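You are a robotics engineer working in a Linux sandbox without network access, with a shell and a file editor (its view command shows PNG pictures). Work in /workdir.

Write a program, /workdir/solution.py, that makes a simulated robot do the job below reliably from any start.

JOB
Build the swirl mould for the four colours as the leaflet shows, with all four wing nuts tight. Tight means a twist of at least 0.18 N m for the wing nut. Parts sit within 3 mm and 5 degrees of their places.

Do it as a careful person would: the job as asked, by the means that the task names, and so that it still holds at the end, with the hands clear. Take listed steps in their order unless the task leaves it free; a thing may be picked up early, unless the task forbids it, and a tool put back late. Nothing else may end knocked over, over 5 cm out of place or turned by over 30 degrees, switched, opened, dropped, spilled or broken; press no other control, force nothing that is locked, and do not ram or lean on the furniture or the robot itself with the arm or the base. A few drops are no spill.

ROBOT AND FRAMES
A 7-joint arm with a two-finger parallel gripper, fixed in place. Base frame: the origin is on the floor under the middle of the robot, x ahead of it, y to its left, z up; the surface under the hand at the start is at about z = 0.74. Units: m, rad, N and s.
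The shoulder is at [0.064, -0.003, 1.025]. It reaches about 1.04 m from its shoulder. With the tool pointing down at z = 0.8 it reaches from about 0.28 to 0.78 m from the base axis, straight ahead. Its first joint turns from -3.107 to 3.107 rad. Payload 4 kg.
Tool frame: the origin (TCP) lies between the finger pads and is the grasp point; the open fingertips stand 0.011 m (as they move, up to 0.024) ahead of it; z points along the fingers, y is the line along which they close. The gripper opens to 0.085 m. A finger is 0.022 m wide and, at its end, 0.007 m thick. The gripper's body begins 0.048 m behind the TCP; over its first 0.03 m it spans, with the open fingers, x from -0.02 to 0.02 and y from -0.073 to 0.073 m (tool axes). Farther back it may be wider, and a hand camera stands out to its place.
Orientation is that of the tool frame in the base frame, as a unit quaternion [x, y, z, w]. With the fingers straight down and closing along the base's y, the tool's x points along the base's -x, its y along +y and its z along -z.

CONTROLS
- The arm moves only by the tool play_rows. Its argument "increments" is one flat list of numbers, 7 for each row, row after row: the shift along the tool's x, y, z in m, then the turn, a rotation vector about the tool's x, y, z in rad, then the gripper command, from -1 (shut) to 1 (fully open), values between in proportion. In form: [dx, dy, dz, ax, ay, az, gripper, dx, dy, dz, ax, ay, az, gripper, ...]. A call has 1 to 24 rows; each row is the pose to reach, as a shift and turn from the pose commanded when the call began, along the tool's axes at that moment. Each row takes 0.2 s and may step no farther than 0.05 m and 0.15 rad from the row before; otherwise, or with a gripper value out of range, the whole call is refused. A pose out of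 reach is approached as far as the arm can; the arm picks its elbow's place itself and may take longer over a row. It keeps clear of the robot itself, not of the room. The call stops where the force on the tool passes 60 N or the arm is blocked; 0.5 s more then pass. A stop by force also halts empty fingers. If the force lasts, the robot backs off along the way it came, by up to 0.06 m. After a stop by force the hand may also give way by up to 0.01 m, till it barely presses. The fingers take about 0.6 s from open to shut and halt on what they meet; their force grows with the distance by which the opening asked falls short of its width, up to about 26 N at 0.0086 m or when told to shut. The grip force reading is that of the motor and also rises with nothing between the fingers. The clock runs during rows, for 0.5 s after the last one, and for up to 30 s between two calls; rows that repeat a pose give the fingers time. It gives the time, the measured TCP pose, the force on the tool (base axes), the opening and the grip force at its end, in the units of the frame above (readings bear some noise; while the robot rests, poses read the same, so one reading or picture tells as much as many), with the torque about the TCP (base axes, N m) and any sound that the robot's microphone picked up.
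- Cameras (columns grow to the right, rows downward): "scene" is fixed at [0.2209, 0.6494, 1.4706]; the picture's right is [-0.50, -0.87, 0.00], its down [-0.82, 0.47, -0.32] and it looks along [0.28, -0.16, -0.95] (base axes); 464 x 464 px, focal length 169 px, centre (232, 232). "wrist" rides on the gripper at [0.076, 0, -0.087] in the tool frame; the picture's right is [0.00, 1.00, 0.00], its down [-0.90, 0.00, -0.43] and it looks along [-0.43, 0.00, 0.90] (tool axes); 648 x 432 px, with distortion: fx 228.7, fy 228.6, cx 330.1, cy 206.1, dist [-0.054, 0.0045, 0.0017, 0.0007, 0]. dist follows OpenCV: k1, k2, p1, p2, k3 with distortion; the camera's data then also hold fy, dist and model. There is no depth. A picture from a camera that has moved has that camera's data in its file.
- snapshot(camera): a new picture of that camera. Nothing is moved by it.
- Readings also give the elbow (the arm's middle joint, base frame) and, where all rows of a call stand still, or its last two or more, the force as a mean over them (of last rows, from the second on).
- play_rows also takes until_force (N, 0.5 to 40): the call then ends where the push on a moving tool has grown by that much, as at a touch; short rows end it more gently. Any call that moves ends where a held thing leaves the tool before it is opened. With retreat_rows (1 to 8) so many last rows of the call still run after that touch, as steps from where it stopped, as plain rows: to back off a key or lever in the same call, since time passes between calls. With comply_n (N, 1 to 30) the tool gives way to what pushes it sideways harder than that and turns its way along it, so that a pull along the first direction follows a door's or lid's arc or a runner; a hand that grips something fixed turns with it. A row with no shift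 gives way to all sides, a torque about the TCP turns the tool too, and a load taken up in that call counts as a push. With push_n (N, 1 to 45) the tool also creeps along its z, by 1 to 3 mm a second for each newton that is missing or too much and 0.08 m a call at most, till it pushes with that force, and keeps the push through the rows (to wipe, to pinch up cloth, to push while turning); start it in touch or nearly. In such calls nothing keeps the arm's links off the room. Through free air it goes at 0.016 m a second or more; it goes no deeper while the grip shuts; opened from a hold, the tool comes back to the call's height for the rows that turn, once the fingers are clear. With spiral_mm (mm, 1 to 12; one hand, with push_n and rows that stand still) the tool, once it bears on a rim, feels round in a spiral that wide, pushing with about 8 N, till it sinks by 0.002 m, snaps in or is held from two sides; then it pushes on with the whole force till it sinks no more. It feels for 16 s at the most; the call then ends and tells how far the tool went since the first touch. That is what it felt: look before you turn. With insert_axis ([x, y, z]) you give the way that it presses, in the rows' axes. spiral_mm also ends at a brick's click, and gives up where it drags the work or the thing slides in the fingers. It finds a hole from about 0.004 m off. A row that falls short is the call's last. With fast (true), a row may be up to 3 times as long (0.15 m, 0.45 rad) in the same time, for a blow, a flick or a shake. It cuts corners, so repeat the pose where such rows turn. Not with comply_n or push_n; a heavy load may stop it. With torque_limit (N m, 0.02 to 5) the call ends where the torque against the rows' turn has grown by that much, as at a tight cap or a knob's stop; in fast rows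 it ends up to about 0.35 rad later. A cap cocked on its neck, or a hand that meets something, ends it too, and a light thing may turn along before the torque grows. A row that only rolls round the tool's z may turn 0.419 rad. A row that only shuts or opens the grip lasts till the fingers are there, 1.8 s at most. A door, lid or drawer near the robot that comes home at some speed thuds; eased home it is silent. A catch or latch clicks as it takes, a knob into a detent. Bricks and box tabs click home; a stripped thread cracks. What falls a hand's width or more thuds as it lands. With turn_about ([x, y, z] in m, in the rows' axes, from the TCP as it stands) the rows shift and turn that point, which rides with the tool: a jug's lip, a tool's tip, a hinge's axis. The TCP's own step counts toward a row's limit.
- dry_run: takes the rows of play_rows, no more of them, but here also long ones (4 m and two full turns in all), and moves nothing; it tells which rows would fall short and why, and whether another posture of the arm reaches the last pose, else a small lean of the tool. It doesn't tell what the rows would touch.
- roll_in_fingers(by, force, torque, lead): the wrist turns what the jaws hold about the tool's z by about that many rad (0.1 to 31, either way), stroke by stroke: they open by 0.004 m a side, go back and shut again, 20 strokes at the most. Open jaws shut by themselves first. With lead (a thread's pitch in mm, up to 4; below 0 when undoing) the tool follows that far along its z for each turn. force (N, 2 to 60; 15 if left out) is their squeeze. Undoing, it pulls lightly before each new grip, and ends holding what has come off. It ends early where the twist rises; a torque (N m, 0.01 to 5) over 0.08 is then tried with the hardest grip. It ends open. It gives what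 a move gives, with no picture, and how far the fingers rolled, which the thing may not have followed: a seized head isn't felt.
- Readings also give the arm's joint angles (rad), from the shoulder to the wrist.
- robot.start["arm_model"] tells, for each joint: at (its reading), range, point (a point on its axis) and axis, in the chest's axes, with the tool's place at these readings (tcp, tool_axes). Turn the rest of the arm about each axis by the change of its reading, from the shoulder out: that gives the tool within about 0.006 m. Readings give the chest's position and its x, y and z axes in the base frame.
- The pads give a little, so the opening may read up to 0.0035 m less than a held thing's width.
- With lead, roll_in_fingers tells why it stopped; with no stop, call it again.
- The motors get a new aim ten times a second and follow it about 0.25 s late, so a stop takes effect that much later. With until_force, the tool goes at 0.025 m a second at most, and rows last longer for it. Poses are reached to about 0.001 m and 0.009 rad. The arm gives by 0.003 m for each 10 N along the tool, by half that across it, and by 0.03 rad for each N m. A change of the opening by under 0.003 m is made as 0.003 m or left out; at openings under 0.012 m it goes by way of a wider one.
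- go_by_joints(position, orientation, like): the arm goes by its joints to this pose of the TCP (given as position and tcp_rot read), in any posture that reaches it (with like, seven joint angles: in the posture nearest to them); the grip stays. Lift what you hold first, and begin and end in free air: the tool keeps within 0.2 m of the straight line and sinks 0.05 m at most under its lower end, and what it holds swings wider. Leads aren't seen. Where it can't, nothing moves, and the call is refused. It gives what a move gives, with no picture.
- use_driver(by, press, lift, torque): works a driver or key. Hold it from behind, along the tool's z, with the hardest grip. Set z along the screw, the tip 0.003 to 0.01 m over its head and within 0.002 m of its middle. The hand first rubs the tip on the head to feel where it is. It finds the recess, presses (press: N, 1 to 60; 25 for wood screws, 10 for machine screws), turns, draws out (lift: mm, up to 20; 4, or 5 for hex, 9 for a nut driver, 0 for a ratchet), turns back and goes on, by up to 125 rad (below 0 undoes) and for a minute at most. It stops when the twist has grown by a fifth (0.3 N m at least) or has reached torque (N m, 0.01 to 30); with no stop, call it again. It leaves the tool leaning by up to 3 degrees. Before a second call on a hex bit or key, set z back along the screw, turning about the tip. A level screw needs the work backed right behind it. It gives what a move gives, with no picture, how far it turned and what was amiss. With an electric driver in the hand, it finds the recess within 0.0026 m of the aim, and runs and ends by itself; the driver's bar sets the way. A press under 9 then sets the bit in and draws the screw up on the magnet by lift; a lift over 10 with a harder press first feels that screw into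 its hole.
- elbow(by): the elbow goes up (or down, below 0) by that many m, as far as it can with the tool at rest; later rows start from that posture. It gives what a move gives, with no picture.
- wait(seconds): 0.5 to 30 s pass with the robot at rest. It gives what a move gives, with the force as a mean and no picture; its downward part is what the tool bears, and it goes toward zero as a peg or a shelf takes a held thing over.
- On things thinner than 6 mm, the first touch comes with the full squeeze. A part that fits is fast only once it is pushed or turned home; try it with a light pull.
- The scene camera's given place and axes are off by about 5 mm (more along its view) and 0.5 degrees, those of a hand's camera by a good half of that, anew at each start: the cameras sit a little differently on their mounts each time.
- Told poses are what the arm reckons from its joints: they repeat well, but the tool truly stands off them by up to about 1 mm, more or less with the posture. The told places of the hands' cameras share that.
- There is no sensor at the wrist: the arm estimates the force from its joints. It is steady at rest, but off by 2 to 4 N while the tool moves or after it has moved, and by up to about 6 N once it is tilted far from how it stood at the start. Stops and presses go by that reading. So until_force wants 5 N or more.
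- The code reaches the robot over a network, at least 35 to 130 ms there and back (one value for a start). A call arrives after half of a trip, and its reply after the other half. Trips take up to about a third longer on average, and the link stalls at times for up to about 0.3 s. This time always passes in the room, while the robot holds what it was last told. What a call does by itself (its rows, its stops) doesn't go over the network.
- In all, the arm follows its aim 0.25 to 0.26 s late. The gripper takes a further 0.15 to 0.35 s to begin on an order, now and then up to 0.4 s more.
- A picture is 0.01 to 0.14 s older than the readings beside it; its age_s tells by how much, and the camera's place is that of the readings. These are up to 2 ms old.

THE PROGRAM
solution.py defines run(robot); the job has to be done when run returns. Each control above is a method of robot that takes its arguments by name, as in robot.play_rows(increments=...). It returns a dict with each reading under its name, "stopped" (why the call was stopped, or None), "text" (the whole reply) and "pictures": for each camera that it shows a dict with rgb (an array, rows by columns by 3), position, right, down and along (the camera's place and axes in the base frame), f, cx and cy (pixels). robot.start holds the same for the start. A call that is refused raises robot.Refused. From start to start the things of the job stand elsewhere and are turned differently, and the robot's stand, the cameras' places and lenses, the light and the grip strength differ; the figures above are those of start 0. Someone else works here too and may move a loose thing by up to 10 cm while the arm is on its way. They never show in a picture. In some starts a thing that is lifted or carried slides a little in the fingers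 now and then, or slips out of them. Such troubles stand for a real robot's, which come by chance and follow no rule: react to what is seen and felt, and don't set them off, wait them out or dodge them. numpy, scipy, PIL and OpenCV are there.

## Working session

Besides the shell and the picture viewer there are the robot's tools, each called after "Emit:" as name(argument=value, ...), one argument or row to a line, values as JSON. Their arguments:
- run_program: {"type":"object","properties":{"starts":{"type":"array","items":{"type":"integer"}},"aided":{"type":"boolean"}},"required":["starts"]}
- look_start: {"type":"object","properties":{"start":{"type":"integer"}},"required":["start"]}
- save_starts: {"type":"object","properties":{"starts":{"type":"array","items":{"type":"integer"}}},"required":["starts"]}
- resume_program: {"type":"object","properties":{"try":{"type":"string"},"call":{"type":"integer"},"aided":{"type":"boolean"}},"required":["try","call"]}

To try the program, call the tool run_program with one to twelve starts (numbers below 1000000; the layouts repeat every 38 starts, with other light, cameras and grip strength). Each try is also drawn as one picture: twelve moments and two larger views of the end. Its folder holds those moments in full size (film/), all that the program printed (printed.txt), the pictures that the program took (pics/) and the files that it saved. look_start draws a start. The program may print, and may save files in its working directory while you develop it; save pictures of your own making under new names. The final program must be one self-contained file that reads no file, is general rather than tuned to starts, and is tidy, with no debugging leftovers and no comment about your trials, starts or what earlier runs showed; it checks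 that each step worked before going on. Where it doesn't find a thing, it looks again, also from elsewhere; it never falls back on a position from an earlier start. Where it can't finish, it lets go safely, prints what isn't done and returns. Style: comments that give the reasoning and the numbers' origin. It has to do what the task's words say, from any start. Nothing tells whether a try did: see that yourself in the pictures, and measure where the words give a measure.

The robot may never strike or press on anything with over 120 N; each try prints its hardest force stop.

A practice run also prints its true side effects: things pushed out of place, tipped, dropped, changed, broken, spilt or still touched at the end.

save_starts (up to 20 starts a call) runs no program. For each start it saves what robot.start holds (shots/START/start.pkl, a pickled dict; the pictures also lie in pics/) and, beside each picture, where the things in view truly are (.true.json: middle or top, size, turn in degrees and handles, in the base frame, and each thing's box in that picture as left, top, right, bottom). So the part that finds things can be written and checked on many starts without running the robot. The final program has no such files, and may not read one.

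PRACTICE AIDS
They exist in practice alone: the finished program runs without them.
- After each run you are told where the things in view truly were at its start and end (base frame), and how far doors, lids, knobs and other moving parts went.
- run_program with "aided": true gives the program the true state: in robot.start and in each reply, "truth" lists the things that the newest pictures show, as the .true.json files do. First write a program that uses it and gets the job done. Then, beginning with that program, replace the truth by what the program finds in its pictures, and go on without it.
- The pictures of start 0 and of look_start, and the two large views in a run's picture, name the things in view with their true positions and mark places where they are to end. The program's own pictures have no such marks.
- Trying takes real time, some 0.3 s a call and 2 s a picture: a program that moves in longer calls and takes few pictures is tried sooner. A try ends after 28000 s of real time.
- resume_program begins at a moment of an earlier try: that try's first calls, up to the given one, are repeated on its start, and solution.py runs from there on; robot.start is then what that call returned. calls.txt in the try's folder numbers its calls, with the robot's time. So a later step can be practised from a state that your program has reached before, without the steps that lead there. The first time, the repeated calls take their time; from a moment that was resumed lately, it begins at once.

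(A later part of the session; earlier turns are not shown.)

```bash
cd /workdir; cat src/45_find.py src/60_mould.py src/65_stock.py
```

```text
# ---------------------------------------------------------------------------
# Finding: colour tells roughly where a thing is, then its edges tell exactly.
# ---------------------------------------------------------------------------

# Colours count against the table's wood, which takes out the light and the camera's cast.
# Each is log(R/G) and log(G/B), how far the two may be off, and the range of log(G).
TINTS = {
    "wood": (0.0, 0.0, 0.16, -1.0, 0.4),
    "slate": (-0.33, -0.48, 0.09, -0.9, -0.08),
    "paper": (-0.17, -0.28, 0.11, -0.05, 1.0),
    "grey": (-0.22, -0.37, 0.09, -0.15, 0.3),
    "white": (-0.19, -0.32, 0.11, 0.15, 1.0),
    "steel": (-0.19, -0.32, 0.11, -0.35, 1.0),
    "black": (-0.19, -0.32, 0.13, -1.6, -0.45),
    "pink": (0.42, -0.55, 0.3, -1.6, 0.4),
    "teal": (-1.4, -0.36, 0.75, -1.6, 0.5),
    "brass": (0.08, 0.75, 0.55, -1.2, 0.8),
    "purple": (-0.02, -0.72, 0.17, -1.2, 0.2),
}
COLOURED = ("pink", "teal", "brass")  # these show on shaded sides as well; the others on lit tops only
LAYER = 6 * MM


def colours(picture):
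    light = np.log(cv2.GaussianBlur(picture.rgb, (0, 0), 0.6) + 4)
    return np.dstack([light[..., 0] - light[..., 1], light[..., 1] - light[..., 2], light[..., 1]])


def wood_colour(pictures):
    """The wood is by far the largest warm-coloured thing in view."""
    pixels = np.vstack([colours(picture)[::3, ::3].reshape(-1, 3) for picture in pictures])
    return np.median(pixels[np.all((pixels[:, :2] > (0.08, 0.15)) & (pixels[:, :2] < (0.6, 0.75)), axis=1)], axis=0)


def likeness(colour, tint):
    """How much each pixel looks like a tint, from 0 to 1. "bare" is wood or board, and "edge" is any contrast."""
    if tint == "something":
        return 1 - likeness(colour, "bare")
    if tint == "bare":
        return np.maximum(likeness(colour, "wood"), likeness(colour, "slate"))
    if tint == "edge":
        light = np.exp(colour[..., 2])
        slope = np.hypot(*np.gradient(light)) / (light + 0.25)
        return slope / (slope + 0.06)
    red, yellow, width, darkest, brightest = TINTS[tint]
    off = np.hypot(colour[..., 0] - red, colour[..., 1] - yellow) / width
    lit = np.minimum(colour[..., 2] - darkest, brightest - colour[..., 2]) / 0.15 + 0.5
    return np.clip(lit, 0, 1) / (1 + off**6)


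def probes(shape, T):
    """What a shape should show from above, as (tint, points): its colour, its upper edges, and the ground beside it."""
    points, normals = shape.faces.transpose(1, 0, 2)
    inner = carry(T, points[normals @ T[2, :3] > (-0.5 if shape.tint in COLOURED else 0.5)])
    points, _, one, other = (shape.edges[shape.radii == 0] @ T[:3, :3].T).transpose(1, 0, 2)
    points, out = points + T[:3, 3], (one + other) * (1, 1, 0)
    upper = points[np.maximum(one[:, 2], other[:, 2]) > 0.5]
    outer = (points + max(4, shape.step * 0.7) * MM * unit(out))[np.linalg.norm(out, axis=1) > 0.3]
    boxes = placed(shape.boxes, T)
    apart = (np.abs(np.einsum("nbk,bik->nbi", outer[:, None] - boxes[:, 3], boxes[:, :3])) - boxes[:, 4]).max(2).min(1)
    outer = outer[(apart > 2 * MM) & (outer[:, 2] > inner[:, 2].min() - 10 * MM)]
    ground = {"wood": "paper", "slate": "wood"}.get(shape.tint, "bare")
    random = np.random.default_rng(0)
    return [(tint, random.permutation(points)[:70]) for tint, points in ((shape.tint, inner), ("edge", upper), (ground, outer))]


class Survey:
    """Pictures of one area from several sides, less what known things cover in them."""

    def __init__(self, pictures, wood, area, half, cell):
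        self.pictures, self.area, self.half, self.cell = pictures, area, np.array(half), cell
        self.colours = [(colours(picture) - own).astype(np.float32)
                        for picture, own in zip(pictures, np.broadcast_to(wood, (len(pictures), 3)))]
        self.open = [np.pad(np.ones(np.subtract(picture.rgb.shape[:2], 4), np.float32), 2) for picture in pictures]
        self.images = {}
        for picture, mask in zip(pictures, self.open):
            self.blank(picture, mask, picture.hand[:-3])
        grid = np.stack(np.meshgrid(*(np.arange(-h, h, cell) for h in half), [0], indexing="ij"), -1)[:, :, 0]
        self.floor = carry(at_height(area, 0), grid)

    @staticmethod
    def blank(picture, mask, boxes):
        for ends in corners(boxes).reshape(-1, 8, 3):
            outline = cv2.convexHull(np.rint(picture.project((ends[:, None] + ends) / 2)).astype(np.int32).reshape(-1, 2))
            cv2.fillConvexPoly(mask, outline, 0)
            cv2.polylines(mask, [outline], True, 0, 3)

    def cover(self, boxes):
        self.images = {}
        for picture, mask in zip(self.pictures, self.open):
            self.blank(picture, mask, boxes)

    def share(self, tint, points):
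        """In what share of the pictures a 2-D array of points shows a tint. Unseen points count as undecided."""
        if tint not in self.images:
            self.images[tint] = [np.dstack([likeness(colour, tint) * mask, mask]) for colour, mask in zip(self.colours, self.open)]
        total = sum(sample(image, picture.project(points)) for picture, image in zip(self.pictures, self.images[tint]))
        return (total[..., 0] + 0.1) / (total[..., 1] + 0.3)

    def score(self, shape, T):
        return np.mean([self.share(tint, points[None]).mean() for tint, points in probes(shape, T)])

    def search(self, shape, lying, count):
        """The best places for a shape that lies so, over all shifts and turns on the table: (score, pose) pairs."""
        sets = probes(shape, lying)
        points = np.vstack([points for _, points in sets])
        weights = np.hstack([np.full(len(points), 1 / len(points) / len(sets), np.float32) for _, points in sets])
        keys = [(tint, round(z / LAYER)) for tint, points in sets for z in points[:, 2]]
        layers = sorted(set(keys))
        layer = np.array([layers.index(key) for key in keys])
        centre = points[np.argmin(np.linalg.norm(sets[0][1] - sets[0][1].mean(0), axis=1))] * (1, 1, 0)
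        size = np.linalg.norm((points - centre)[:, :2], axis=1).max()
        rim = int(size / self.cell) + 2
        volume = np.pad([self.share(tint, self.floor + points[layer == i, 2].mean() * UP) for i, (tint, _) in enumerate(layers)],
                        ((0, 0), (rim, rim), (rim, rim)))
        stride = max(1, round(shape.step * 0.6 * MM / self.cell))
        cells = np.argwhere(volume[np.unique(layer[:len(sets[0][1])])].max(0)[::stride, ::stride] > 0.4) * stride
        yaws = np.linspace(0, 2 * np.pi, max(24, int(6 * size / stride / self.cell)), endpoint=False)
        scores = np.zeros((len(cells), len(yaws)))
        for i, yaw in enumerate(yaws):
            steps = np.rint(carry(turn_z(yaw), points - centre)[:, :2] / self.cell).astype(int)
            offsets = (layer * volume.shape[1] + steps[:, 0]) * volume.shape[2] + steps[:, 1]
            scores[:, i] = volume.take((cells @ (volume.shape[2], 1))[:, None] + offsets) @ weights
        found = []
        while len(found) < count and scores.max(initial=0) > 0.05:
            best, i = np.unravel_index(scores.argmax(), scores.shape)
            spot = at_height(self.area, 0) @ shift(*((cells[best] - rim) * self.cell - self.half))
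            found.append((scores[best, i], spot @ turn_z(yaws[i]) @ pose(-centre) @ lying))
            scores[np.linalg.norm(cells - cells[best], axis=1) * self.cell < 0.02] = 0
        return found


def resting(shape, T, height=TABLE):
    """T raised or lowered till the shape's lowest corner is at this height."""
    return moved(T, (height - corners(placed(shape.boxes, T))[:, 2].min()) * UP)


def middle(shape, T):
    return carry(T, (corners(shape.boxes).min(0) + corners(shape.boxes).max(0)) / 2)


def about_middle(shape, T, turn):
    """T turned about the shape's middle by a rotation vector in the outer frame."""
    return pose(middle(shape, T), turn) @ pose(-middle(shape, T)) @ T


def farthest(shape, A, B):
    """How far a shape's corners lie apart at most between two poses."""
    points = corners(shape.boxes)
    return np.linalg.norm(carry(A, points) - carry(B, points), axis=1).max()


def settled(shape, T):
    """Most things lie flat on the table, on a board or on its rails, which are 8 mm apart in height."""
    axis = T[:3, np.argmax(np.abs(T[2, :3]))]
    flat = about_middle(shape, T, np.cross(axis * np.sign(axis[2]), UP))
    level = (flat[2, 3] - resting(shape, flat)[2, 3]) / (BOARD_TOP * MM)
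    flat = resting(shape, flat, TABLE + max(0, round(level)) * BOARD_TOP * MM)
    return flat if farthest(shape, T, flat) < 3.5 * MM else T


def spread(side, up, tilt, turn):
    """How far a pose may be off, from mm and degrees."""
    return np.array([side * MM, side * MM, up * MM, tilt * DEG, tilt * DEG, turn * DEG])


def lying(shape, *turns):
    """Poses of a shape, turned about its length by so many degrees, halfway between table and board."""
    return [resting(shape, turn_x(turn * DEG), TABLE + BOARD_TOP * MM / 2) for turn in turns]


# How many there are of each thing, how they may lie, and how far off their colour may put them.
# Large things come first, as they hide small ones.
Kind = namedtuple("Kind", "count poses spread")
KINDS = {
    LEAFLET: Kind(1, [shift(z=TABLE + 3 * MM) @ turn_x(55 * DEG)], spread(8, 1, 0.5, 2)),
    BASE: Kind(1, [shift(z=TABLE)], spread(4, 0.3, 0.05, 1.5)),
    WALL: Kind(2, lying(WALL, 0, 90, -90), spread(4, 4, 1, 1.5)),
    DIVIDER: Kind(3, lying(DIVIDER, 0, 90, -90), spread(4, 4, 1, 1.5)),
    END: Kind(2, lying(END, 0, 90, -90), spread(4, 4, 1.5, 4)),
    PIN: Kind(2, lying(PIN, 0, 90), spread(3, 4, 2, 3)),
    COMB: Kind(1, lying(COMB, 0, 90, 180), spread(4, 4, 2, 3)),
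    BAR: Kind(2, [shift(z=TABLE + 0.016)] + lying(BAR, 0), spread(4, 4, 1.5, 3)),
    NUT: Kind(4, lying(NUT, 0, 90, 125), spread(3, 4, 8, 10)),
}
BOARDS = Kind(2, [shift(z=TABLE)], spread(5, 0.3, 0.05, 2))
Sighting = namedtuple("Sighting", "merit pose")
CONVINCING = 0.98  # colour score plus edge support: real things come to 1.0 or more, chance matches to 0.95 or less


def sighting(survey, shape, T, others, play):
    """The better fit of a shape near T, this way round or the other."""
    fits = [fit(shape, about_middle(shape, T, turn * UP), survey.pictures, others, play) for turn in (0, np.pi)]
    return max((Sighting(one.support + survey.score(shape, one.pose), one.pose) for one in fits), key=lambda seen: seen.merit)


def right_way_round(shape, T, pictures, others):
    """Only their grooves tell the two sides of a wall or an end apart. Grooves out of sight count as undecided."""
    def shown(T):
        one = fit(shape.grooves, T, pictures, others, spread(0.3, 0.3, 0.1, 0.1), search=0)
        return (one.support * one.count + 3) / (one.count + 10)

    return max((T, T @ turn_z(np.pi)), key=shown) if shape.grooves else T


def find(survey, shape, kind, others, hints=()):
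    """Poses of up to kind.count things of one shape, the clearest first. Hints are places where one was seen before."""
    guesses = [guess for T in kind.poses for guess in survey.search(shape, T, 3 * kind.count + 3)]
    guesses = [T for _, T in sorted(guesses, key=lambda guess: -guess[0])[:3 * kind.count + 1]] + list(hints)
    found = []
    for merit, T in sorted((sighting(survey, shape, T, others, kind.spread) for T in guesses), key=lambda seen: -seen.merit):
        if merit > CONVINCING and all(clearance(placed(shape.boxes, T), placed(shape.boxes, old)) > -MM for old in found):
            found.append(T)
    return found[:kind.count]


# ---------------------------------------------------------------------------
# The mould: where each part belongs, in the base's frame.
# ---------------------------------------------------------------------------

RIM = PLATE + WALL_HEIGHT  # the top of walls, ends and dividers
PIN_FOOT = 8


def seat_at(x, y, z, yaw):
    return pose(np.array([x, y, z]) * MM, (0, 0, yaw * DEG))


# The leaflet's steps. The +y side of walls and ends, with the grooves, looks inwards. The outer
# dividers have their tabs at one end and the middle one at the other.
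SEATS = {
    WALL: [seat_at(0, -ROW_Y, PLATE, 0), seat_at(0, ROW_Y, PLATE, 180)],
    PIN: [seat_at(0, y, PIN_FOOT, 0) for y in (-ROW_Y, ROW_Y)],
    END: [seat_at(END_X, 0, PLATE, 90), seat_at(-END_X, 0, PLATE, -90)],
    DIVIDER: [seat_at(0, -PITCH, PLATE, 0), seat_at(0, 0, PLATE, 180), seat_at(0, PITCH, PLATE, 0)],
    COMB: [seat_at(0, 0, RIM - 17, 90)],
    BAR: [seat_at(x, 0, RIM, 90) for x in (-STUD_X, STUD_X)],
    NUT: [seat_at(x, y, RIM + 8, 0) for x, y in STUDS],
}
# How far above its seat a part first meets what it has to slide over or into.
ENTRY = {WALL: (STUD_TOP - PLATE) * MM, PIN: (RIM - PIN_FOOT) * MM, END: WALL_HEIGHT * MM, DIVIDER: WALL_HEIGHT * MM,
         COMB: (PIN_FOOT + 100 - RIM) * MM, BAR: (STUD_TOP - RIM) * MM, NUT: (STUD_TOP - RIM - 8) * MM}
THREAD = 6 * MM  # a nut slides on till it is this far above the bar
HOVER = 7 * MM  # above the entry, while the part is lined up
# The parts that guide another one in, and how far from its middle they do so.
GUIDES = {PIN: (WALL, 0), END: (WALL, 46 * MM), DIVIDER: (END, 108 * MM), COMB: (PIN, ROW_Y * MM)}
SCREW_REACH = 0.683  # a nut is turned with the tool straight down, which reaches 0.69 m at that height


def open_seats(world, shape):
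    return [seat for seat in SEATS[shape] if not any(thing.seat is seat for thing in world.built())]


def lined_up(world, shape, seat):
    """A seat in the robot's frame, shifted and turned by the play that its guides have taken up."""
    T = world.base.pose @ seat
    if shape not in GUIDES:
        return T
    kind, half = GUIDES[shape]
    offsets = []
    for side in (-1, 1):
        point = carry(T, (side * half, 0, RIM * MM - seat[2, 3]))
        guide = min(world.built(kind), key=lambda thing: np.linalg.norm(thing.pose[:2, 3] - point[:2]))
        drawn = nearest_like(kind, world.base.pose @ guide.seat, guide.pose)
        offsets.append((carry(guide.pose @ inv(drawn), point) - point) @ T[:3, :3])
    (x0, y0, _), (x1, y1, _) = offsets
    return T @ shift((x0 + x1) / 2, (y0 + y1) / 2) @ turn_z((y1 - y0) / (2 * half) if half else 0)


def due(world):
    """The kind of part that the leaflet asks for next, or None."""
    return next((shape for shape in SEATS if open_seats(world, shape)), None)


def best_fitting(world, thing, holds, seat):
    """The cheapest move of a part into a seat, or None."""
    shape, spins = thing.shape, [0]
    if shape is NUT:  # it goes on at any turn, but has to be seen from straight above to find the stud
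        spins = np.arange(0, 180, 30) * DEG
        holds = [hold for hold in holds if hold.grasp.pose[2, 2] < -0.99]
    goals = [world.base.pose @ seat @ turn_z(spin) for spin in spins]
    return best_move(shape, holds, goals, ENTRY[shape] + HOVER, world.obstacles(thing))


def pairing(world, shape):
    """Loose parts matched with open seats so that the last one too can be put in; the easiest pair first."""
    things, seats = world.loose(shape), open_seats(world, shape)
    costs = np.full((len(things), len(seats)), 99.0)
    for i, thing in enumerate(things):
        holds = holds_for(shape, thing.pose, world.obstacles(thing))
        for j, seat in enumerate(seats):
            move = best_fitting(world, thing, holds, seat)
            costs[i, j] = move.cost if move else costs[i, j]
    return [(things[i], seats[j]) for i, j in sorted(zip(*linear_sum_assignment(costs)), key=lambda pair: costs[pair])]


def site(path):
    """The room that the base sweeps on a path, and that the finished mould takes at its end."""
    return np.vstack([placed(BASE.boxes[:1], T) for T in path] + [placed(box((-145, 145), (-66, 66), (0, 120)), path[-1])])


def crowded(world, thing):
    """Whether a small part lies in the mould's way, or so near that its walls would keep the hand from it."""
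    def ease(*more):
        holds = holds_for(thing.shape, thing.pose, np.vstack([world.obstacles(thing), *more]))
        return min((hold.grasp.cost + hold.take.cost for hold in holds), default=np.inf)

    room = clearance(thing.boxes, world.keep_out, 0.1)
    return room < (CROWDED if abs(thing.pose[2, 2]) < 0.7 else 0.01) or room < 0.1 and ease(world.keep_out) > ease() + 0.6


def stud_reach(T):
    return np.hypot(*(carry(T, [(x * MM, y * MM, 0) for x, y in STUDS]) - SHOULDER)[:, :2].T).max()


def haul_path(world, movable):
    """Poses of the base for a short slide that brings all studs within reach, past all but the movable things."""
    start = world.base.pose
    if stud_reach(start) <= SCREW_REACH:
        return [start]
    boxes = world.boxes(*world.built(), *movable)
    least = min(4 * MM, clearance(placed(BASE.boxes, start), boxes) - 0.5 * MM)
    along, aside = (world.table[:3, axis] for axis in (0, 1))

    def slid(pull, side, turn):
        return moved(start @ turn_z(turn), side * aside - pull * along)

    def free(T):
        plate = placed(BASE.boxes, T)
        return clearance(plate, boxes, 0.01) > least and world.ground(corners(plate[:1]), 0.001) == TABLE

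    options = itertools.product(np.arange(0, 0.25, 0.01), np.arange(-20, 21) * 4 * MM, np.arange(-30, 31) * 2 * DEG)
    for pull, side, turn in sorted(options, key=lambda option: np.hypot(np.hypot(*option[:2]), 0.1 * option[2])):
        goal = slid(pull, side, turn)
        if stud_reach(goal) < SCREW_REACH - 0.012 and free(goal):
            for via in (slid(share * pull, side, turn) for share in (1, 0.5, 0)):
                path = rows_along([start, via, goal], 0.01)
                if all(free(T) for T in path):
                    return path
    raise Trouble("there is no room to bring the mould within reach")


# ---------------------------------------------------------------------------
# Taking stock: from a round of pictures to the things on the table.
# ---------------------------------------------------------------------------

SEEN = 0.5  # share of its edges that a thing shows when it is where the fit has it


def find_table(pictures, wood):
    """The pose of the table's top, with x pointing away from the robot."""
    survey = Survey(pictures, wood, shift(*SHOULDER[:2], TABLE), (1.4, 1.4), 0.012)
    guesses = survey.search(TABLE_TOP, shift(z=TABLE), 1)
    if not guesses:
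        raise Trouble("the table is not in sight")
    T = fit(TABLE_TOP, guesses[0][1], pictures, NO_BOXES, spread(15, 0.5, 0.05, 1.5)).pose
    return T if (T[:3, 3] - SHOULDER) @ T[:3, 0] > 0 else T @ turn_z(np.pi)


def table_survey(world, pictures, wood):
    return Survey(pictures, wood, world.table, TABLE_HALF - 5 * MM, 3 * MM)


def joined(things, T):
    """Several things as one shape with its origin at T."""
    whole = Shape("mould", "something", 6)
    for thing in things:
        local = inv(T) @ thing.pose
        edges, faces = thing.shape.edges @ local[:3, :3].T, thing.shape.faces @ local[:3, :3].T
        edges[:, 0] += local[:3, 3]
        faces[:, 0] += local[:3, 3]
        whole.edges, whole.faces = np.vstack([whole.edges, edges]), np.vstack([whole.faces, faces])
        whole.radii = np.append(whole.radii, thing.shape.radii)
        whole.boxes = whole.cores = np.vstack([whole.cores, placed(thing.shape.cores, local)])
    return whole


def find_mould(survey, world):
    """Finds the base, or the mould as far as it is built."""
    built = world.built()
    shape = joined(built, world.base.pose) if len(built) > 1 else BASE
    found = find(survey, shape, KINDS[BASE], world.boxes(*built), [thing.pose for thing in world.all_of(BASE)])
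    if not found:
        raise Trouble("the mould is not in sight")
    if not built:
        world.things.append(Thing(BASE, found[0], np.eye(4)))
    world.move_mould(min(found[0], found[0] @ turn_z(np.pi), key=lambda T: gap(T, world.base.pose)[1]))


def find_board(survey, world, shape, parts, hints):
    """The boards look alike, either way round. The parts in its holders, on the +x half, tell which is which."""
    def evidence(T):
        places = [carry(inv(T), thing.pose[:3, 3]) for thing in world.loose(*parts)]
        return (sum(0 < x < BOARD_HALF[0] and abs(y) < BOARD_HALF[1] for x, y, _ in places)
                + sum(farthest(shape, T, hint) < 0.03 for hint in hints))

    slabs = find(survey, shape, BOARDS, world.boxes(), hints)
    if slabs:
        world.things.append(Thing(shape, max((T @ turn_z(turn) for T in slabs for turn in (0, np.pi)), key=evidence)))
        survey.cover(world.things[-1].boxes)


def take_stock(world, pictures, wood, held):
    """Finds everything anew. Only what is built in or in the hand is remembered."""
    survey = table_survey(world, pictures, wood)
    before = {shape: [thing.pose for thing in world.loose(shape)] for shape in (*KINDS, WALL_BOARD, DIVIDER_BOARD)}
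    world.things = world.built()
    for shape, kind in KINDS.items():
        missing = kind.count - len(world.built(shape)) - (held is not None and held.shape is shape)
        if shape is BASE:
            find_mould(survey, world)
            survey.cover(world.boxes())
        elif missing:
            world.things += [Thing(shape, T) for T in find(survey, shape, kind._replace(count=missing), world.boxes(), before[shape])]
            survey.cover(world.boxes(*world.built()))
    for shape, parts in ((DIVIDER_BOARD, [DIVIDER]), (WALL_BOARD, [END, PIN])):
        find_board(survey, world, shape, parts, before[shape])
    # Now that it is known what hides what, each fit is worth doing again.
    for thing in world.loose(*SEATS):
        again = fit(thing.shape, thing.pose, pictures, world.boxes(thing), KINDS[thing.shape].spread, search=0)
        thing.pose = settled(thing.shape, again.pose)
    cloth = survey.floor[survey.share("purple", survey.floor + (TABLE + 5 * MM) * UP) > 0.7]
    world.cloth = cloth[::10] + TABLE * UP
    world.things += [held] if held else []


def fit_seated(world, thing, pictures):
    """Fits a part within the play of its seat. A nut on its stud may stand at any turn and height."""
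    seat, others = world.base.pose @ thing.seat, world.boxes(thing)
    if thing.shape is not NUT:
        return fit(thing.shape, nearest_like(thing.shape, seat, thing.pose), pictures, others, spread(0.7, 0.05, 0.05, 0.4), search=4)
    return max((fit(NUT, seat @ pose(z * MM * UP, spin * DEG * UP), pictures, others, spread(0.5, 2, 1, 10), search=5)
                for z in (0, 3, 6) for spin in range(0, 180, 20)), key=lambda one: one.support)


def find_again(world, thing, pictures, wood):
    """Finds one loose part in close pictures, whichever way it lies."""
    shape, others = thing.shape, world.boxes(thing)
    reach = np.ptp(corners(shape.boxes), axis=0).max() / 2 + 0.025
    survey = Survey(pictures, wood, pose(middle(shape, thing.pose)), (reach, reach), shape.step / 2 * MM)
    survey.cover(world.boxes(thing, *world.all_of(WALL_BOARD, DIVIDER_BOARD)))
    found = find(survey, shape, KINDS[shape]._replace(count=1), others, [thing.pose])
    if not found or any(clearance(placed(shape.boxes, found[0]), other.boxes) < -2 * MM
                        for other in world.loose(shape) if other is not thing):
        raise Trouble(f"the {shape.name} is not where it was")
    T = settled(shape, fit(shape, found[0], pictures, others, KINDS[shape].spread, search=3).pose)
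    thing.pose = right_way_round(shape, T, pictures, others)
```

```bash
cd /workdir; cat src/50_plan.py
```

```text
# ---------------------------------------------------------------------------
# Planning: what stands where, how a part can be held, and the ways between.
# ---------------------------------------------------------------------------


class Thing:
    def __init__(self, shape, T, seat=None):
        self.shape, self.pose = shape, T
        self.seat = seat  # its place in the base's frame, once it is built in
        self.tight = shape is not NUT
        self.cleared = False  # whether it has been looked to that it is out of the mould's way

    @property
    def boxes(self):
        return placed(self.shape.boxes, self.pose)


ROBOT = np.vstack([box((-100, -15), (125, 210), (700, 1600)), box((-10, 130), (-70, 70), (700, 1100))])  # mast, column
TABLE_HALF, BOARD_HALF = TABLE_TOP.boxes[0, 4, :2], WALL_BOARD.boxes[0, 4, :2]


class World:
    def __init__(self, table):
        self.table = table
        self.things = []
        self.cloth = np.zeros((0, 3))  # points on the cloth that lies about
        self.keep_out = NO_BOXES  # no part is set down here

    @property
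    def room(self):
        """The table's plane, its ends and back as walls (the room's walls and a cupboard stand there), and the robot."""
        x, y = TABLE_HALF / MM
        around = np.vstack([box((-x - 300, x), (-y, y), (-100, 0)), box((x, x + 200), (-y, y), (0, 900)),
                            box((-x - 300, x), (y, y + 200), (0, 900)), box((-x, x), (-y - 200, -y), (0, 900))])
        return np.vstack([placed(around, self.table), ROBOT])

    def all_of(self, *shapes):
        return [thing for thing in self.things if not shapes or thing.shape in shapes]

    def loose(self, *shapes):
        return [thing for thing in self.all_of(*shapes) if thing.seat is None]

    def built(self, *shapes):
        return [thing for thing in self.all_of(*shapes) if thing.seat is not None]

    @property
    def base(self):
        return self.all_of(BASE)[0]

    def move_mould(self, T):
        change = T @ inv(self.base.pose)
        for thing in self.built():
            thing.pose = change @ thing.pose

    def boxes(self, *without):
        return np.vstack([NO_BOXES] + [thing.boxes for thing in self.things if thing not in without])

    def in_the_way(self, thing):
        """What a part that is set down has to keep clear of: all but the boards' own slabs."""
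        boards = self.all_of(WALL_BOARD, DIVIDER_BOARD)
        return np.vstack([self.boxes(thing, *boards), self.keep_out] + [board.boxes[1:] for board in boards])

    def obstacles(self, *without):
        """Heights are known better than places, so these are sunk by 2 mm: MARGIN then leaves 1 mm overhead."""
        return placed(np.vstack([self.room, self.boxes(*without)]), shift(z=-2 * MM))

    def ground(self, points, margin):
        """The height of the one flat top, table or board, that lies under all these points, or None."""
        def depth(T, half):
            return (half - np.abs(carry(inv(T), points)[:, :2])).min(1)

        for board in self.all_of(WALL_BOARD, DIVIDER_BOARD):
            inside = depth(board.pose, BOARD_HALF)
            if inside.max() > -margin:
                return TABLE + BOARD_TOP * MM if inside.min() > margin else None
        to_cloth = np.linalg.norm((self.cloth[:, None] - points)[..., :2], axis=2).min(initial=1)
        return TABLE if min(depth(self.table, TABLE_HALF).min(), to_cloth - 0.015) > margin else None


MARGIN = 3 * MM
STAND_OFF = 0.06  # the hand looks from this far back before it takes hold
PULL_OUT = 0.035  # more than the deepest holder, 25 mm
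CROWDED = 0.04  # nearer to the mould than this, the hand can't lean enough to stand a lying part up
OVERHEAD = TABLE + 0.135  # nothing but the leaflet stands higher than the mould's 114 mm

Grasp = namedtuple("Grasp", "pose width cost")
ACROSS = {"x": turn_z(np.pi / 2), "y": np.eye(4), "z": turn_x(np.pi / 2)}


def grasps(shape, axis, width, contact, bites, cost=0.0, leans=range(-70, 71, 10), aside=(0,)):
    """Holds across one of the part's axes.

    The pads' tips pass the contact point by a bite, and it lies aside of their middle (both in mm). A hold has
    to keep 3 mm of pad on the part, for what the arm may be off; a short bite costs.
    """
    half, tip = width / 2, fingertip(width * MM) / MM
    sure = box((-8, 8), (half - 1, half + 1), (tip - 34, tip - 3))
    found = []
    for lean, bite, off, flip in itertools.product(leans, bites, aside, (0, np.pi)):
        T = (pose(np.array(contact) * MM) @ ACROSS[axis] @ turn_y(np.pi - lean * DEG)
             @ shift(off * MM, 0, (bite - tip) * MM) @ turn_z(flip))
        if clearance(placed(sure, T), shape.boxes) < 0 < clearance(placed(hand((width + 1) * MM), T), shape.boxes):
            found.append(Grasp(T, width * MM, cost + 0.7 * (bites[0] - bite) / (bites[0] - bites[-1] + 2) + abs(off) / 50))
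    return found


def half_turn(axis, height):
    return shift(z=height * MM) @ pose(turn=np.pi * np.eye(3)["xyz".index(axis)]) @ shift(z=-height * MM)


AROUND = range(-180, 180, 10)
# The first hold of each part is the usual one. The others serve where it lies on its side or far off.
GRASPS = {
    WALL: [grasp for x in (0, -20, 20) for grasp in grasps(WALL, "y", 20, (x, 0, 55), (16,), abs(x) / 50)]
    + grasps(WALL, "z", 70, (0, 0, 35), (7, 4, 1, -3, -7), 1, AROUND),
    PIN: grasps(PIN, "y", 10, (0, 0, 95), (5, 2)) + grasps(PIN, "y", 10, (0, 0, 85), (3, 0), 0.5),
    END: grasps(END, "y", 12, (0, 0, 57), (12,)) + grasps(END, "y", 12, (-33, 0, 57), (10,), 0.5)
    + grasps(END, "y", 12, (33, 0, 57), (10,), 0.5) + grasps(END, "z", 70, (0, 0, 35), (4, 0, -2, -4), 1, AROUND),
    DIVIDER: grasps(DIVIDER, "y", 3, (TAB_X, 0, 84), (11, 7)),
    COMB: grasps(COMB, "y", 22, (0, 0, 22), (3.5, 1, -2), 0, AROUND)
    + [grasp for x in (-32, 32) for grasp in grasps(COMB, "y", 22, (x, 0, 22), (3.5,), 0.5)]
    + [grasp for x in (-55, 55) for grasp in grasps(COMB, "z", 11, (x, 0, 22.5), (6, 2, -2), 1, AROUND)]
    + grasps(COMB, "z", 28, (0, 0, 14), (6,), 1, AROUND),
    BAR: [grasp for x in (0, -17, 17, -34, 34)
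          for grasp in grasps(BAR, "y", 30, (x, 0, 4), (2.5, 0.5, -1.5), abs(x) / 60)],
    NUT: grasps(NUT, "x", 34.6, (0, 0, 15), (6, 4.5, 3), 0, AROUND, (0, -6, 6))
    + grasps(NUT, "z", 20.8, (0, 0, 10.4), (5, 2), 1, AROUND)
    + [grasp for y in (-4, 4) for grasp in grasps(NUT, "z", 10.3, (0, y, 5.15), (1.4, 0.4), 1, AROUND, (0, -5, 5))],
}
# Turns that leave a part looking the same.
SAME = {
    WALL: [np.eye(4), half_turn("y", 35)],
    PIN: [turn_z(angle * DEG) @ flip for angle in range(0, 360, 15) for flip in (np.eye(4), half_turn("y", 50))],
    END: [np.eye(4), half_turn("y", 35)],
    DIVIDER: [np.eye(4)],
    COMB: [np.eye(4), turn_z(np.pi)],
    BAR: [np.eye(4)] + [half_turn(axis, 4) for axis in "xyz"],
    NUT: [np.eye(4), turn_z(np.pi)],
}
# Tilts, in degrees about its length, from which a part let go on the table falls upright.
# Both stay well under the angle at which it would tip the other way, some 35 degrees.
TILTS = {COMB: (0, -16, 16, -22, 22, -27, 27), NUT: (0, -10, 10, -18, 18)}
# Where one move can't stand a part up, it rests so in between. A flat wall or end can only be taken
# by its edges, one of which it has to stand on; stood on its short side, it can be taken by its faces.
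RESTS = {WALL: [turn_y(np.pi / 2), turn_x(np.pi / 2)], END: [turn_y(np.pi / 2), turn_x(np.pi / 2)],
         PIN: [turn_x(np.pi / 2)], COMB: [turn_x(np.pi / 2), turn_x(np.pi)], NUT: [turn_x(np.pi / 2)], BAR: []}


def strain(T):
    """How awkward a pose is for the arm: infinite out of reach, and growing near the joints' stops."""
    angles = joints(T)
    if angles is None:
        return np.inf
    nearness = 1 - np.minimum(angles - JOINT_LOW, JOINT_HIGH - angles) / (0.2, 0.2, 1, 0.3, 0.5, 0.3, 0.8)
    return (np.maximum(nearness, 0) ** 2).sum()


def effort(tool, rise):
    """Cost of a tool pose that is reached along the fingers and left straight up, or the other way round."""
    cost = strain(tool) if tool[2, 2] < 0.05 else np.inf
    if cost < np.inf:
        cost = max(cost, strain(tool @ shift(z=-STAND_OFF)), strain(moved(tool, rise * UP)))
    return cost + 2 * (1 + tool[2, 2])


def opening_for(tool, width, rise, obstacles):
    """The widest useful opening with which the hand fits in at this pose, or None."""
    def free(opening, poses):
        boxes = hand(opening)
        return all(clearance(placed(boxes, T), obstacles, 2 * MARGIN) >= MARGIN for T in poses)

    if free(width, [moved(tool, far * UP) for far in spaced(0, rise, 0.03)]):
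        for spare in (22 * MM, 14 * MM, 8 * MM):
            if free(min(width + spare, WIDEST), [tool @ shift(z=-far) for far in spaced(0, STAND_OFF, 0.02)]):
                return min(width + spare, WIDEST)
    return None


Stop = namedtuple("Stop", "cost part opening")  # the part's pose where the hand takes or leaves it
Hold = namedtuple("Hold", "grasp take")
Move = namedtuple("Move", "cost grasp take leave")


def look_alikes(shape, poses):
    return (np.array(poses)[:, None] @ np.array(SAME[shape])).reshape(-1, 4, 4)


def best_stop(poses, grasp, rise, obstacles):
    """The cheapest of a part's poses that the hand can serve with this grasp, or None."""
    tools = poses @ grasp.pose
    lowest = (tools[:, 2, :3] @ hand_corners(grasp.width).T).min(1) + tools[:, 2, 3]
    options = [(effort(tools[i], rise) + 4 * (1 - np.abs(poses[i, 2, :3]).max()), i) for i in np.nonzero(lowest > TABLE)[0]]
    for cost, i in sorted(options):
        opening = opening_for(tools[i], grasp.width, rise, obstacles) if cost < np.inf else None
        if opening:
            return Stop(cost + 30 * (grasp.width + 22 * MM - opening), poses[i], opening)
    return None


def holds_for(shape, T, obstacles):
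    """All grasps with which a part can be taken from this pose; if there are none, those that just graze something."""
    poses = look_alikes(shape, [T])
    for graze in (0, MARGIN):
        slim = obstacles.copy()
        slim[:, 4] -= np.minimum(graze * (np.abs(slim[:, :3, 2]) < 0.5), slim[:, 4])
        holds = [Hold(grasp, best_stop(poses, grasp, PULL_OUT, slim)) for grasp in GRASPS[shape]]
        holds = [Hold(grasp, take._replace(cost=take.cost + graze / MM)) for grasp, take in holds if take]
        if holds:
            break
    return holds


def best_move(shape, holds, goals, rise, obstacles):
    """The cheapest way to bring a part to one of the goals with one of these holds, or None."""
    if not goals:
        return None
    goals = look_alikes(shape, goals)
    bounds = [grasp.cost + take.cost + 2 + 2 * (goals[:, 2, :3] @ grasp.pose[:3, 2]).min() for grasp, take in holds]
    best = None
    for i in np.argsort(bounds):
        if best and bounds[i] >= best.cost:
            break
        grasp, take = holds[i]
        leave = best_stop(goals, grasp, rise, obstacles)
        if leave and (not best or grasp.cost + take.cost + leave.cost < best.cost):
            best = Move(grasp.cost + take.cost + leave.cost, grasp, take, leave)
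    return best


def free_spots(world, thing, count=10):
    """Places on the table or on a board, within easy reach and with most room around them."""
    boxes = world.in_the_way(thing)
    probe = box((-1, 1), (-1, 1), (0, 60))
    rated = []
    for radius in np.arange(0.34, 0.68, 0.02):
        for azimuth in heading(world.table[:3, 0]) + np.arange(-1.5, 1.5, 0.02 / radius):
            spot = from_polar(azimuth, radius, TABLE, 0)[:3, 3]
            if world.ground(spot[None], 0.035):
                rated.append((abs(radius - 0.54) / 5 - clearance(placed(probe, pose(spot)), boxes, 0.08), spot))
    spots = []
    for _, spot in sorted(rated, key=lambda option: option[0]):
        if len(spots) < count and all(np.linalg.norm(spot - other) > 0.07 for other in spots):
            spots.append(spot)
    return spots


def set_down_poses(world, thing, spot, turn):
    """A part's poses on a spot, turned so and then all the way round, where it keeps clear of other things."""
    boxes, poses = world.in_the_way(thing), []
    for yaw in range(0, 360, 15):
        T = turn_z(yaw * DEG) @ turn
        T = moved(T, spot - middle(thing.shape, T))
        height = world.ground(corners(placed(thing.shape.boxes, T)), 0.01)
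        if height:
            T = resting(thing.shape, T, height)
            own = placed(thing.shape.boxes, T)
            if clearance(own, boxes) > 0.012 and clearance(own, world.keep_out[-1:], 0.1) > CROWDED:
                poses.append(T)
    return poses


def best_set_down(world, thing, holds):
    """A move to a free spot that stands the part up or, failing that, rests it so that the next move can stand or fit it."""
    shape, obstacles = thing.shape, np.vstack([world.obstacles(thing), world.keep_out[-1:]])
    spots = free_spots(world, thing)
    standing = [[T for tilt in TILTS.get(shape, (0,)) for T in set_down_poses(world, thing, spot, turn_x(tilt * DEG))]
                for spot in spots]
    for goals in standing:
        move = best_move(shape, holds, goals, PULL_OUT, obstacles)
        if move:
            return move
    for rest, (spot, goals) in itertools.product(RESTS[shape], zip(spots, standing)):
        poses = set_down_poses(world, thing, spot, rest)
        while move := best_move(shape, holds, poses, PULL_OUT, obstacles):
            then = holds_for(shape, move.leave.part, obstacles)
            if best_move(shape, then, goals, PULL_OUT, obstacles) or any(best_fitting(world, thing, then, seat) for seat in open_seats(world, shape)):
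                return move
            poses = [T for T in poses if gap(nearest_like(shape, T, move.leave.part), move.leave.part)[1] > 20 * DEG]
    return None


def nearest_like(shape, T, other):
    """The look-alike of the pose T that is nearest to the other."""
    return min(look_alikes(shape, [T]), key=lambda like: gap(like, other)[1])


def climb(T, height, radius):
    """Poses from T up to a height, drawn in towards the robot where the reach ends, and at last to the radius."""
    polar = to_polar(T)
    poses = [T]
    for polar[2] in spaced(polar[2], max(height, polar[2]), 0.02)[1:]:
        while joints(from_polar(*polar)) is None and polar[1] > 0.4:
            polar[1] -= 0.005
        poses.append(from_polar(*polar))
    polar[1] = min(polar[1], radius)
    return poses + [from_polar(*polar)]


def route(start, goal, load, obstacles):
    """Rows up, across and down that keep the load (boxes in the tool frame) clear, or None."""
    def room(T):
        return clearance(placed(load, T), obstacles, 0.02)

    def level(T):
        return T[2, 3] + OVERHEAD - corners(placed(load, T))[:, 2].min()

    def fine(poses, least):
        angles = [joints(T, SLACK) for T in poses[1:]]
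        return (all(a is not None for a in angles) and np.abs(np.diff(angles, axis=0)).max(initial=0) < 0.7
                and all(room(T) > least for T in poses))

    # Beside something tall, the hand may have to draw back along its fingers first, or to go round it.
    bulges = np.random.default_rng(0).normal(size=(12, 7)) * (0.1, 0.15, 0, 0.2, 0.3, 0.3, 0.3)
    for bulge, back, extra, radius in itertools.product([0, *bulges], (0, 2), (0, 0.04, 0.09, 0.16), (1, 0.58, 0.46)):
        up, down = ([T @ shift(z=-0.03 * i) for i in range(back)] + climb(T @ shift(z=-0.03 * back), level(T) + extra, radius)
                    for T in (start, goal))
        if fine(up, min(room(start), 0.012) - 2 * MM) and fine(down, min(room(goal), 0.012) - 2 * MM):
            across = [at_height(T, max(T[2, 3], level(T))) for T in arc(up[-1], down[-1], bulge)]
            if fine(across, min(room(up[-1]), room(down[-1])) - 5 * MM):
                # The arm lags and would cut the corners, so it gets a row to catch up at each.
                return rows_along(up) + [up[-1]] + rows_along(across) + [down[-1]] + rows_along(down[::-1])
    return None
```

```bash
cd /workdir; cat src/70_hands.py
```

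```text
# ---------------------------------------------------------------------------
# Handling: look, take, carry, slide home, screw down.
# ---------------------------------------------------------------------------

TOUCH = 7  # N; the force reading is off by up to 4 N on the move
CREEP = 8 * MM  # rows this short end gently at a touch
HUB, PAST_WINGS = 14.6 * MM, 46 * MM  # openings: on a nut's barrel, and clear of its wings at any turn
TWIST = 0.45  # N m; 0.18 is asked for, and the reading's noise is about 0.07
ROLL_STEP = 0.2  # faster rolls make the arm swing its elbow


class Hands:
    def __init__(self, robot):
        self.robot = robot
        self.arm = Arm(robot)
        self.mount = inv(self.arm.tcp) @ camera_place(robot.start["pictures"]["wrist"])
        self.world = None
        self.held = self.grasp = None
        self.grip = self.taken = None  # the held thing's pose in the tool frame: as last seen, and as taken
        self.release = WIDEST  # the opening that there is room for where the hand last went in
        self.among_things = False  # whether the fingers may be round something
        self.doubt = None  # a shape and a seat, while it isn't known whether the part went in

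    def look(self):
        data = self.robot.snapshot(camera="wrist")["pictures"]["wrist"]
        if self.held:
            self.held.pose = self.arm.tcp @ self.grip
        return Picture(data, self.arm.tcp, self.arm.opening, self.mount)

    def load(self, opening):
        """Boxes of the hand and of what it holds, in the tool frame."""
        return np.vstack([placed(self.held.shape.boxes, self.grip), hand(self.grasp.width)]) if self.held else hand(opening)

    def follow(self, rows, jaws=None):
        """A move through free air, which has to arrive."""
        stopped = self.arm.play(rows, jaws)
        if stopped or np.any(np.greater(gap(self.arm.tcp, rows[-1]), (4 * MM, 2 * DEG))):
            self.arm.aim = self.arm.aim if stopped else self.arm.tcp
            raise Trouble(f"the arm did not get where it should ({stopped or 'it fell short'})")
        self.arm.sync()

    def go(self, target, jaws=None, step=ROW_SHIFT):
        self.follow(rows_along([self.arm.aim, target], step), jaws)

    def travel(self, goal, jaws=None):
        rows = route(self.arm.aim, goal, self.load(max(self.arm.jaws, jaws or 0)), self.world.obstacles(self.held))
        if not rows:
            raise Trouble("there is no clear way")
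        self.follow(rows, jaws)
        if abs(self.arm.reply["joint angles"][2]) > 0.35:  # rolling swings the elbow out, but plans have it straight up
            self.arm.call(self.robot.elbow, by=0.2)

    def locate(self, thing, picture):
        """One picture tells little of depth, so the thing keeps its height and tilt."""
        found = fit(thing.shape, thing.pose, [picture], self.world.boxes(thing), spread(2, 0.2, 0.2, 2), search=8)
        if found.support < SEEN:
            raise Trouble(f"the {thing.shape.name} is not where it was")
        thing.pose = found.pose

    def holding(self):
        return -2.2 * MM < self.arm.opening - self.grasp.width < 2.2 * MM

    def locate_held(self, picture):
        """A held part sits as it was taken, unless the picture agrees better with its having slid."""
        shape, others = self.held.shape, self.world.boxes(self.held)
        pads_at = picture.tool @ shift(z=fingertip(picture.opening) - 8 * MM)

        def attempt(slide, turn, search):
            play = [slide * MM, 0.3 * MM, slide * MM, 0.4 * DEG, turn * DEG, 0.4 * DEG]
            return fit(shape, picture.tool @ self.taken, [picture], others, play, pads_at, search)

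        found, slid = attempt(0.6, 0.3, 4), attempt(3, 3, 14)
        if slid.support > found.support + (0.03 if farthest(shape, found.pose, slid.pose) > 1.5 * MM else 0.1):
            found, self.taken = slid, inv(picture.tool) @ slid.pose
        if found.support < SEEN or not self.holding():
            raise Trouble(f"the {shape.name} has moved in the fingers")
        self.held.pose, self.grip = found.pose, inv(picture.tool) @ found.pose

    def locate_mould(self, pictures, parts=()):
        """Fits the mould as a whole, which may have been nudged, then each of these parts within its play."""
        world = self.world
        built = world.built()
        whole, others = joined(built, world.base.pose), world.boxes(*built)
        T = pose((*world.base.pose[:2, 3], TABLE), heading(world.base.pose[:3, 0]) * UP)
        found = fit(whole, T, pictures, others, spread(2, 0.4, 0.05, 1))
        nudged = fit(whole, T, pictures, others, spread(7, 0.4, 0.05, 3), search=24)
        found = nudged if nudged.support > found.support + 0.03 else found
        if found.support < SEEN:
            raise Trouble("the mould is not where it was")
        world.move_mould(found.pose)
        for thing in parts:
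            found = fit_seated(world, thing, pictures)
            if found.support > SEEN and found.count > 15:
                thing.pose = found.pose

    def confirm(self, thing, pictures):
        """Sees to it that a part is in its seat. If it doesn't show there, it no longer counts as built in."""
        self.locate_mould(pictures, self.world.built(WALL, PIN, END))
        found = fit_seated(self.world, thing, pictures)
        if found.support < SEEN:
            self.world.things.remove(thing)
            self.doubt = thing.shape, thing.seat
            raise Trouble(f"the {thing.shape.name} does not show in its seat")
        thing.pose = found.pose

    def reach_in(self, tool, what):
        self.among_things = True
        self.go(tool @ shift(z=-0.035))
        if self.arm.go(tool, step=CREEP, until_force=TOUCH) and gap(self.arm.tcp, tool)[0] > 2.5 * MM:
            raise Trouble(f"the fingers met something on their way to the {what.name}")

    def take(self, thing, move):
        thing.pose, self.grasp, self.release = move.take.part, move.grasp, move.take.opening
        self.travel(thing.pose @ move.grasp.pose @ shift(z=-STAND_OFF), self.release)
        self.locate(thing, self.look())
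        tool = thing.pose @ move.grasp.pose
        self.reach_in(tool, thing.shape)
        above = carry(tool, hand_corners(move.grasp.width))[:, 2].min() - (self.world.ground(tool[None, :3, 3], 0) or TABLE)
        if above < 2.5 * MM:
            # The hand's height is uncertain by much of so low a hold, so the nearly shut fingers feel for the ground.
            self.arm.set_jaws(move.grasp.width + 7 * MM)
            advance = fingertip(move.grasp.width) - fingertip(self.arm.opening)
            self.arm.go(moved(tool, -(above + advance + 4 * MM) * UP), step=CREEP / 2, until_force=TOUCH)
            self.arm.go(moved(self.arm.tcp, advance * -tool[2, 2] * UP))
        self.arm.set_jaws(0)
        if not self.holding():
            raise Trouble(f"the fingers missed the {thing.shape.name}")
        # The pads square the part up; along them it stays where the arm found it.
        off = inv(self.arm.tcp) @ tool
        self.held = thing
        self.grip = self.taken = pose(off[:3, 3] * (1, 0, 1), rotvec(off) * (0, 1, 0)) @ inv(move.grasp.pose)

    def lift(self, height):
        self.go(moved(self.arm.aim, height * UP), step=0.015)

    def let_go(self, opening):
        if self.held:
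            self.held.pose, self.held = self.arm.tcp @ self.grip, None
        self.release = opening
        self.arm.set_jaws(opening)
        self.go(self.arm.aim @ shift(z=-STAND_OFF), step=0.02)
        self.among_things = False

    def sink(self, height, pushes=1):
        """Lowers the held part's origin to a height, pushing on past so many touches. Returns how far it stays above."""
        for _ in range(pushes):
            above = (self.arm.tcp @ self.grip)[2, 3] - height
            self.arm.go(moved(self.arm.aim, -(above + 1.5 * MM) * UP), step=CREEP, until_force=TOUCH)
            if not self.holding():
                raise Trouble(f"the {self.held.shape.name} slipped out of the fingers")
            above = (self.arm.tcp @ self.grip)[2, 3] - height
            if above < 2 * MM:
                break
        return above

    def set_down(self, leave):
        thing = self.held
        self.travel(moved(leave.part, PULL_OUT * UP) @ inv(self.grip))
        self.locate_held(self.look())
        self.go(moved(leave.part, 0.01 * UP) @ inv(self.grip))
        if self.sink(leave.part[2, 3]) > 4 * MM:
            raise Trouble(f"something lies where the {thing.shape.name} was to be set down")
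        self.let_go(leave.opening)
        if thing.pose[2, 2] > 0.85:  # it has tipped upright
            ground = corners(placed(thing.shape.boxes, leave.part))[:, 2].min()
            thing.pose = resting(thing.shape, pose(thing.pose[:3, 3], heading(thing.pose[:3, 0]) * UP), ground)

    def line_up(self, seat, same, nudge):
        """Brings the held part over its seat. Both show in the same picture, so the camera's errors cancel."""
        shape = self.held.shape
        guides = self.world.built(GUIDES[shape][0]) if shape in GUIDES else []
        for _ in range(4):
            picture = self.look()
            self.locate_held(picture)
            self.locate_mould([picture], guides)
            home = moved(lined_up(self.world, shape, seat), nudge)
            target = moved(home, (ENTRY[shape] + HOVER) * UP) @ same
            far, angle = gap(self.held.pose, target)
            if angle > 0.5 * DEG:
                self.go(target @ inv(self.grip))
                continue
            # The arm aims in steps of half a degree. What is left of the turn is evened out about the part's foot.
            foot = inv(same)[:3, 3]
            offset = carry(target, foot) - carry(self.held.pose, foot)
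            if np.hypot(*offset[:2]) > 0.5 * MM or offset[2] < -3 * MM:
                self.go(moved(self.arm.aim, self.arm.tcp[:3, 3] + offset - self.arm.aim[:3, 3]))
            if far < 3 * MM:
                break
        return home @ same

    def slide_in(self, seat, leave):
        """Lines the held part up and lowers it into its seat. Where it catches, it tries a little aside."""
        shape = self.held.shape
        same = inv(self.world.base.pose @ seat) @ leave.part
        depth = ENTRY[shape] - (THREAD if shape is NUT else 0)
        self.doubt = shape, seat
        self.travel(moved(leave.part, (ENTRY[shape] + HOVER + 0.015) * UP) @ inv(self.grip))
        for x, y in [(0, 0), (0, 0), (1, 0), (-1, 0), (0, 1), (0, -1), (1, 1), (-1, -1), (1, -1), (-1, 1)]:
            home = self.line_up(seat, same, self.world.base.pose[:3, :3] @ (x, y, 0) * 0.9 * MM)
            entry = home[2, 3] + ENTRY[shape]
            # A long part that catches at one end turns in the fingers without any force to speak of, so each stage is looked at.
            if all(self.sink(entry - stage, pushes) < 3.5 * MM and self.steady() for stage, pushes in ((7 * MM, 1), (depth, 3))):
                return
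            self.lift(entry + HOVER - (self.arm.tcp @ self.grip)[2, 3])
        raise Trouble(f"the {shape.name} does not go in")

    def steady(self):
        before = self.grip
        self.locate_held(self.look())
        return farthest(self.held.shape, before, self.grip) < 3 * MM

    def roll_to(self, T, roll, deeper=0.0, **options):
        """Rolls the tool, which stands at T but for its roll. Returns why it stopped early, or None."""
        start = to_polar(self.arm.aim)[3]
        shares = spaced(0, 1, ROLL_STEP / max(abs(roll - start), ROLL_STEP))[1:]
        azimuth, radius, height = to_polar(T)[:3]
        return self.arm.play([from_polar(azimuth, radius, height - share * deeper, start + share * (roll - start))
                              for share in shares], **options)

    def screw_down(self, nut):
        """Turns a nut in half turns, till it has twice in a row resisted with the twist asked.

        The jaws shut on the barrel, so that the wings lie between the pads and can't slip past them.
        Clockwise is towards a smaller roll.
        """
        self.release = PAST_WINGS
        centre = self.world.base.pose @ nut.seat
        azimuth, radius = to_polar(centre)[:2]
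        self.travel(from_polar(azimuth, radius, centre[2, 3] + 0.09, self.stroke_start(heading(nut.pose[:3, 0]) - azimuth)), PAST_WINGS)
        self.confirm(nut, [self.look()])
        azimuth, radius = to_polar(nut.pose)[:2]
        tool = from_polar(azimuth, radius, centre[2, 3] + 3.5 * MM + fingertip(HUB), self.stroke_start(heading(nut.pose[:3, 0]) - azimuth))
        self.roll_to(self.arm.aim, to_polar(tool)[3])
        self.reach_in(tool, NUT)
        turned, stops = 0.0, 0
        while stops < 2:
            self.arm.set_jaws(0)
            if abs(self.arm.opening - HUB) > 3 * MM or turned > 9 * 2 * np.pi:
                raise Trouble("the nut does not turn down")
            start = to_polar(self.arm.tcp)[3]
            stopped = self.roll_to(tool, -np.pi / 2, 0.8 * MM, torque_limit=TWIST)
            if stopped and "torque" not in stopped:
                raise Trouble(f"turning the nut ended early ({stopped})")
            end = to_polar(self.arm.tcp)[3]
            turned += start - end
            # The wings lag by up to 30 degrees before they meet the pads, and the arm gives about as much again.
            stops = 0 if not stopped else stops + 1 if start - end < 90 * DEG else 1
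            self.arm.aim = self.arm.tcp if stopped else self.arm.aim
            self.arm.set_jaws(PAST_WINGS)
            if stops < 2:
                self.roll_to(tool, self.stroke_start(end + (25 * DEG if stopped else 0)))
        self.let_go(PAST_WINGS)
        self.confirm(nut, [self.look()])
        if nut.pose[2, 3] > centre[2, 3] + 2.5 * MM:
            raise Trouble("the nut has jammed above the bar")
        nut.tight = True

    @staticmethod
    def stroke_start(roll):
        """The roll, or the one half a turn on, that leaves at least 70 degrees to turn."""
        return (roll + 20 * DEG) % np.pi - 20 * DEG
```

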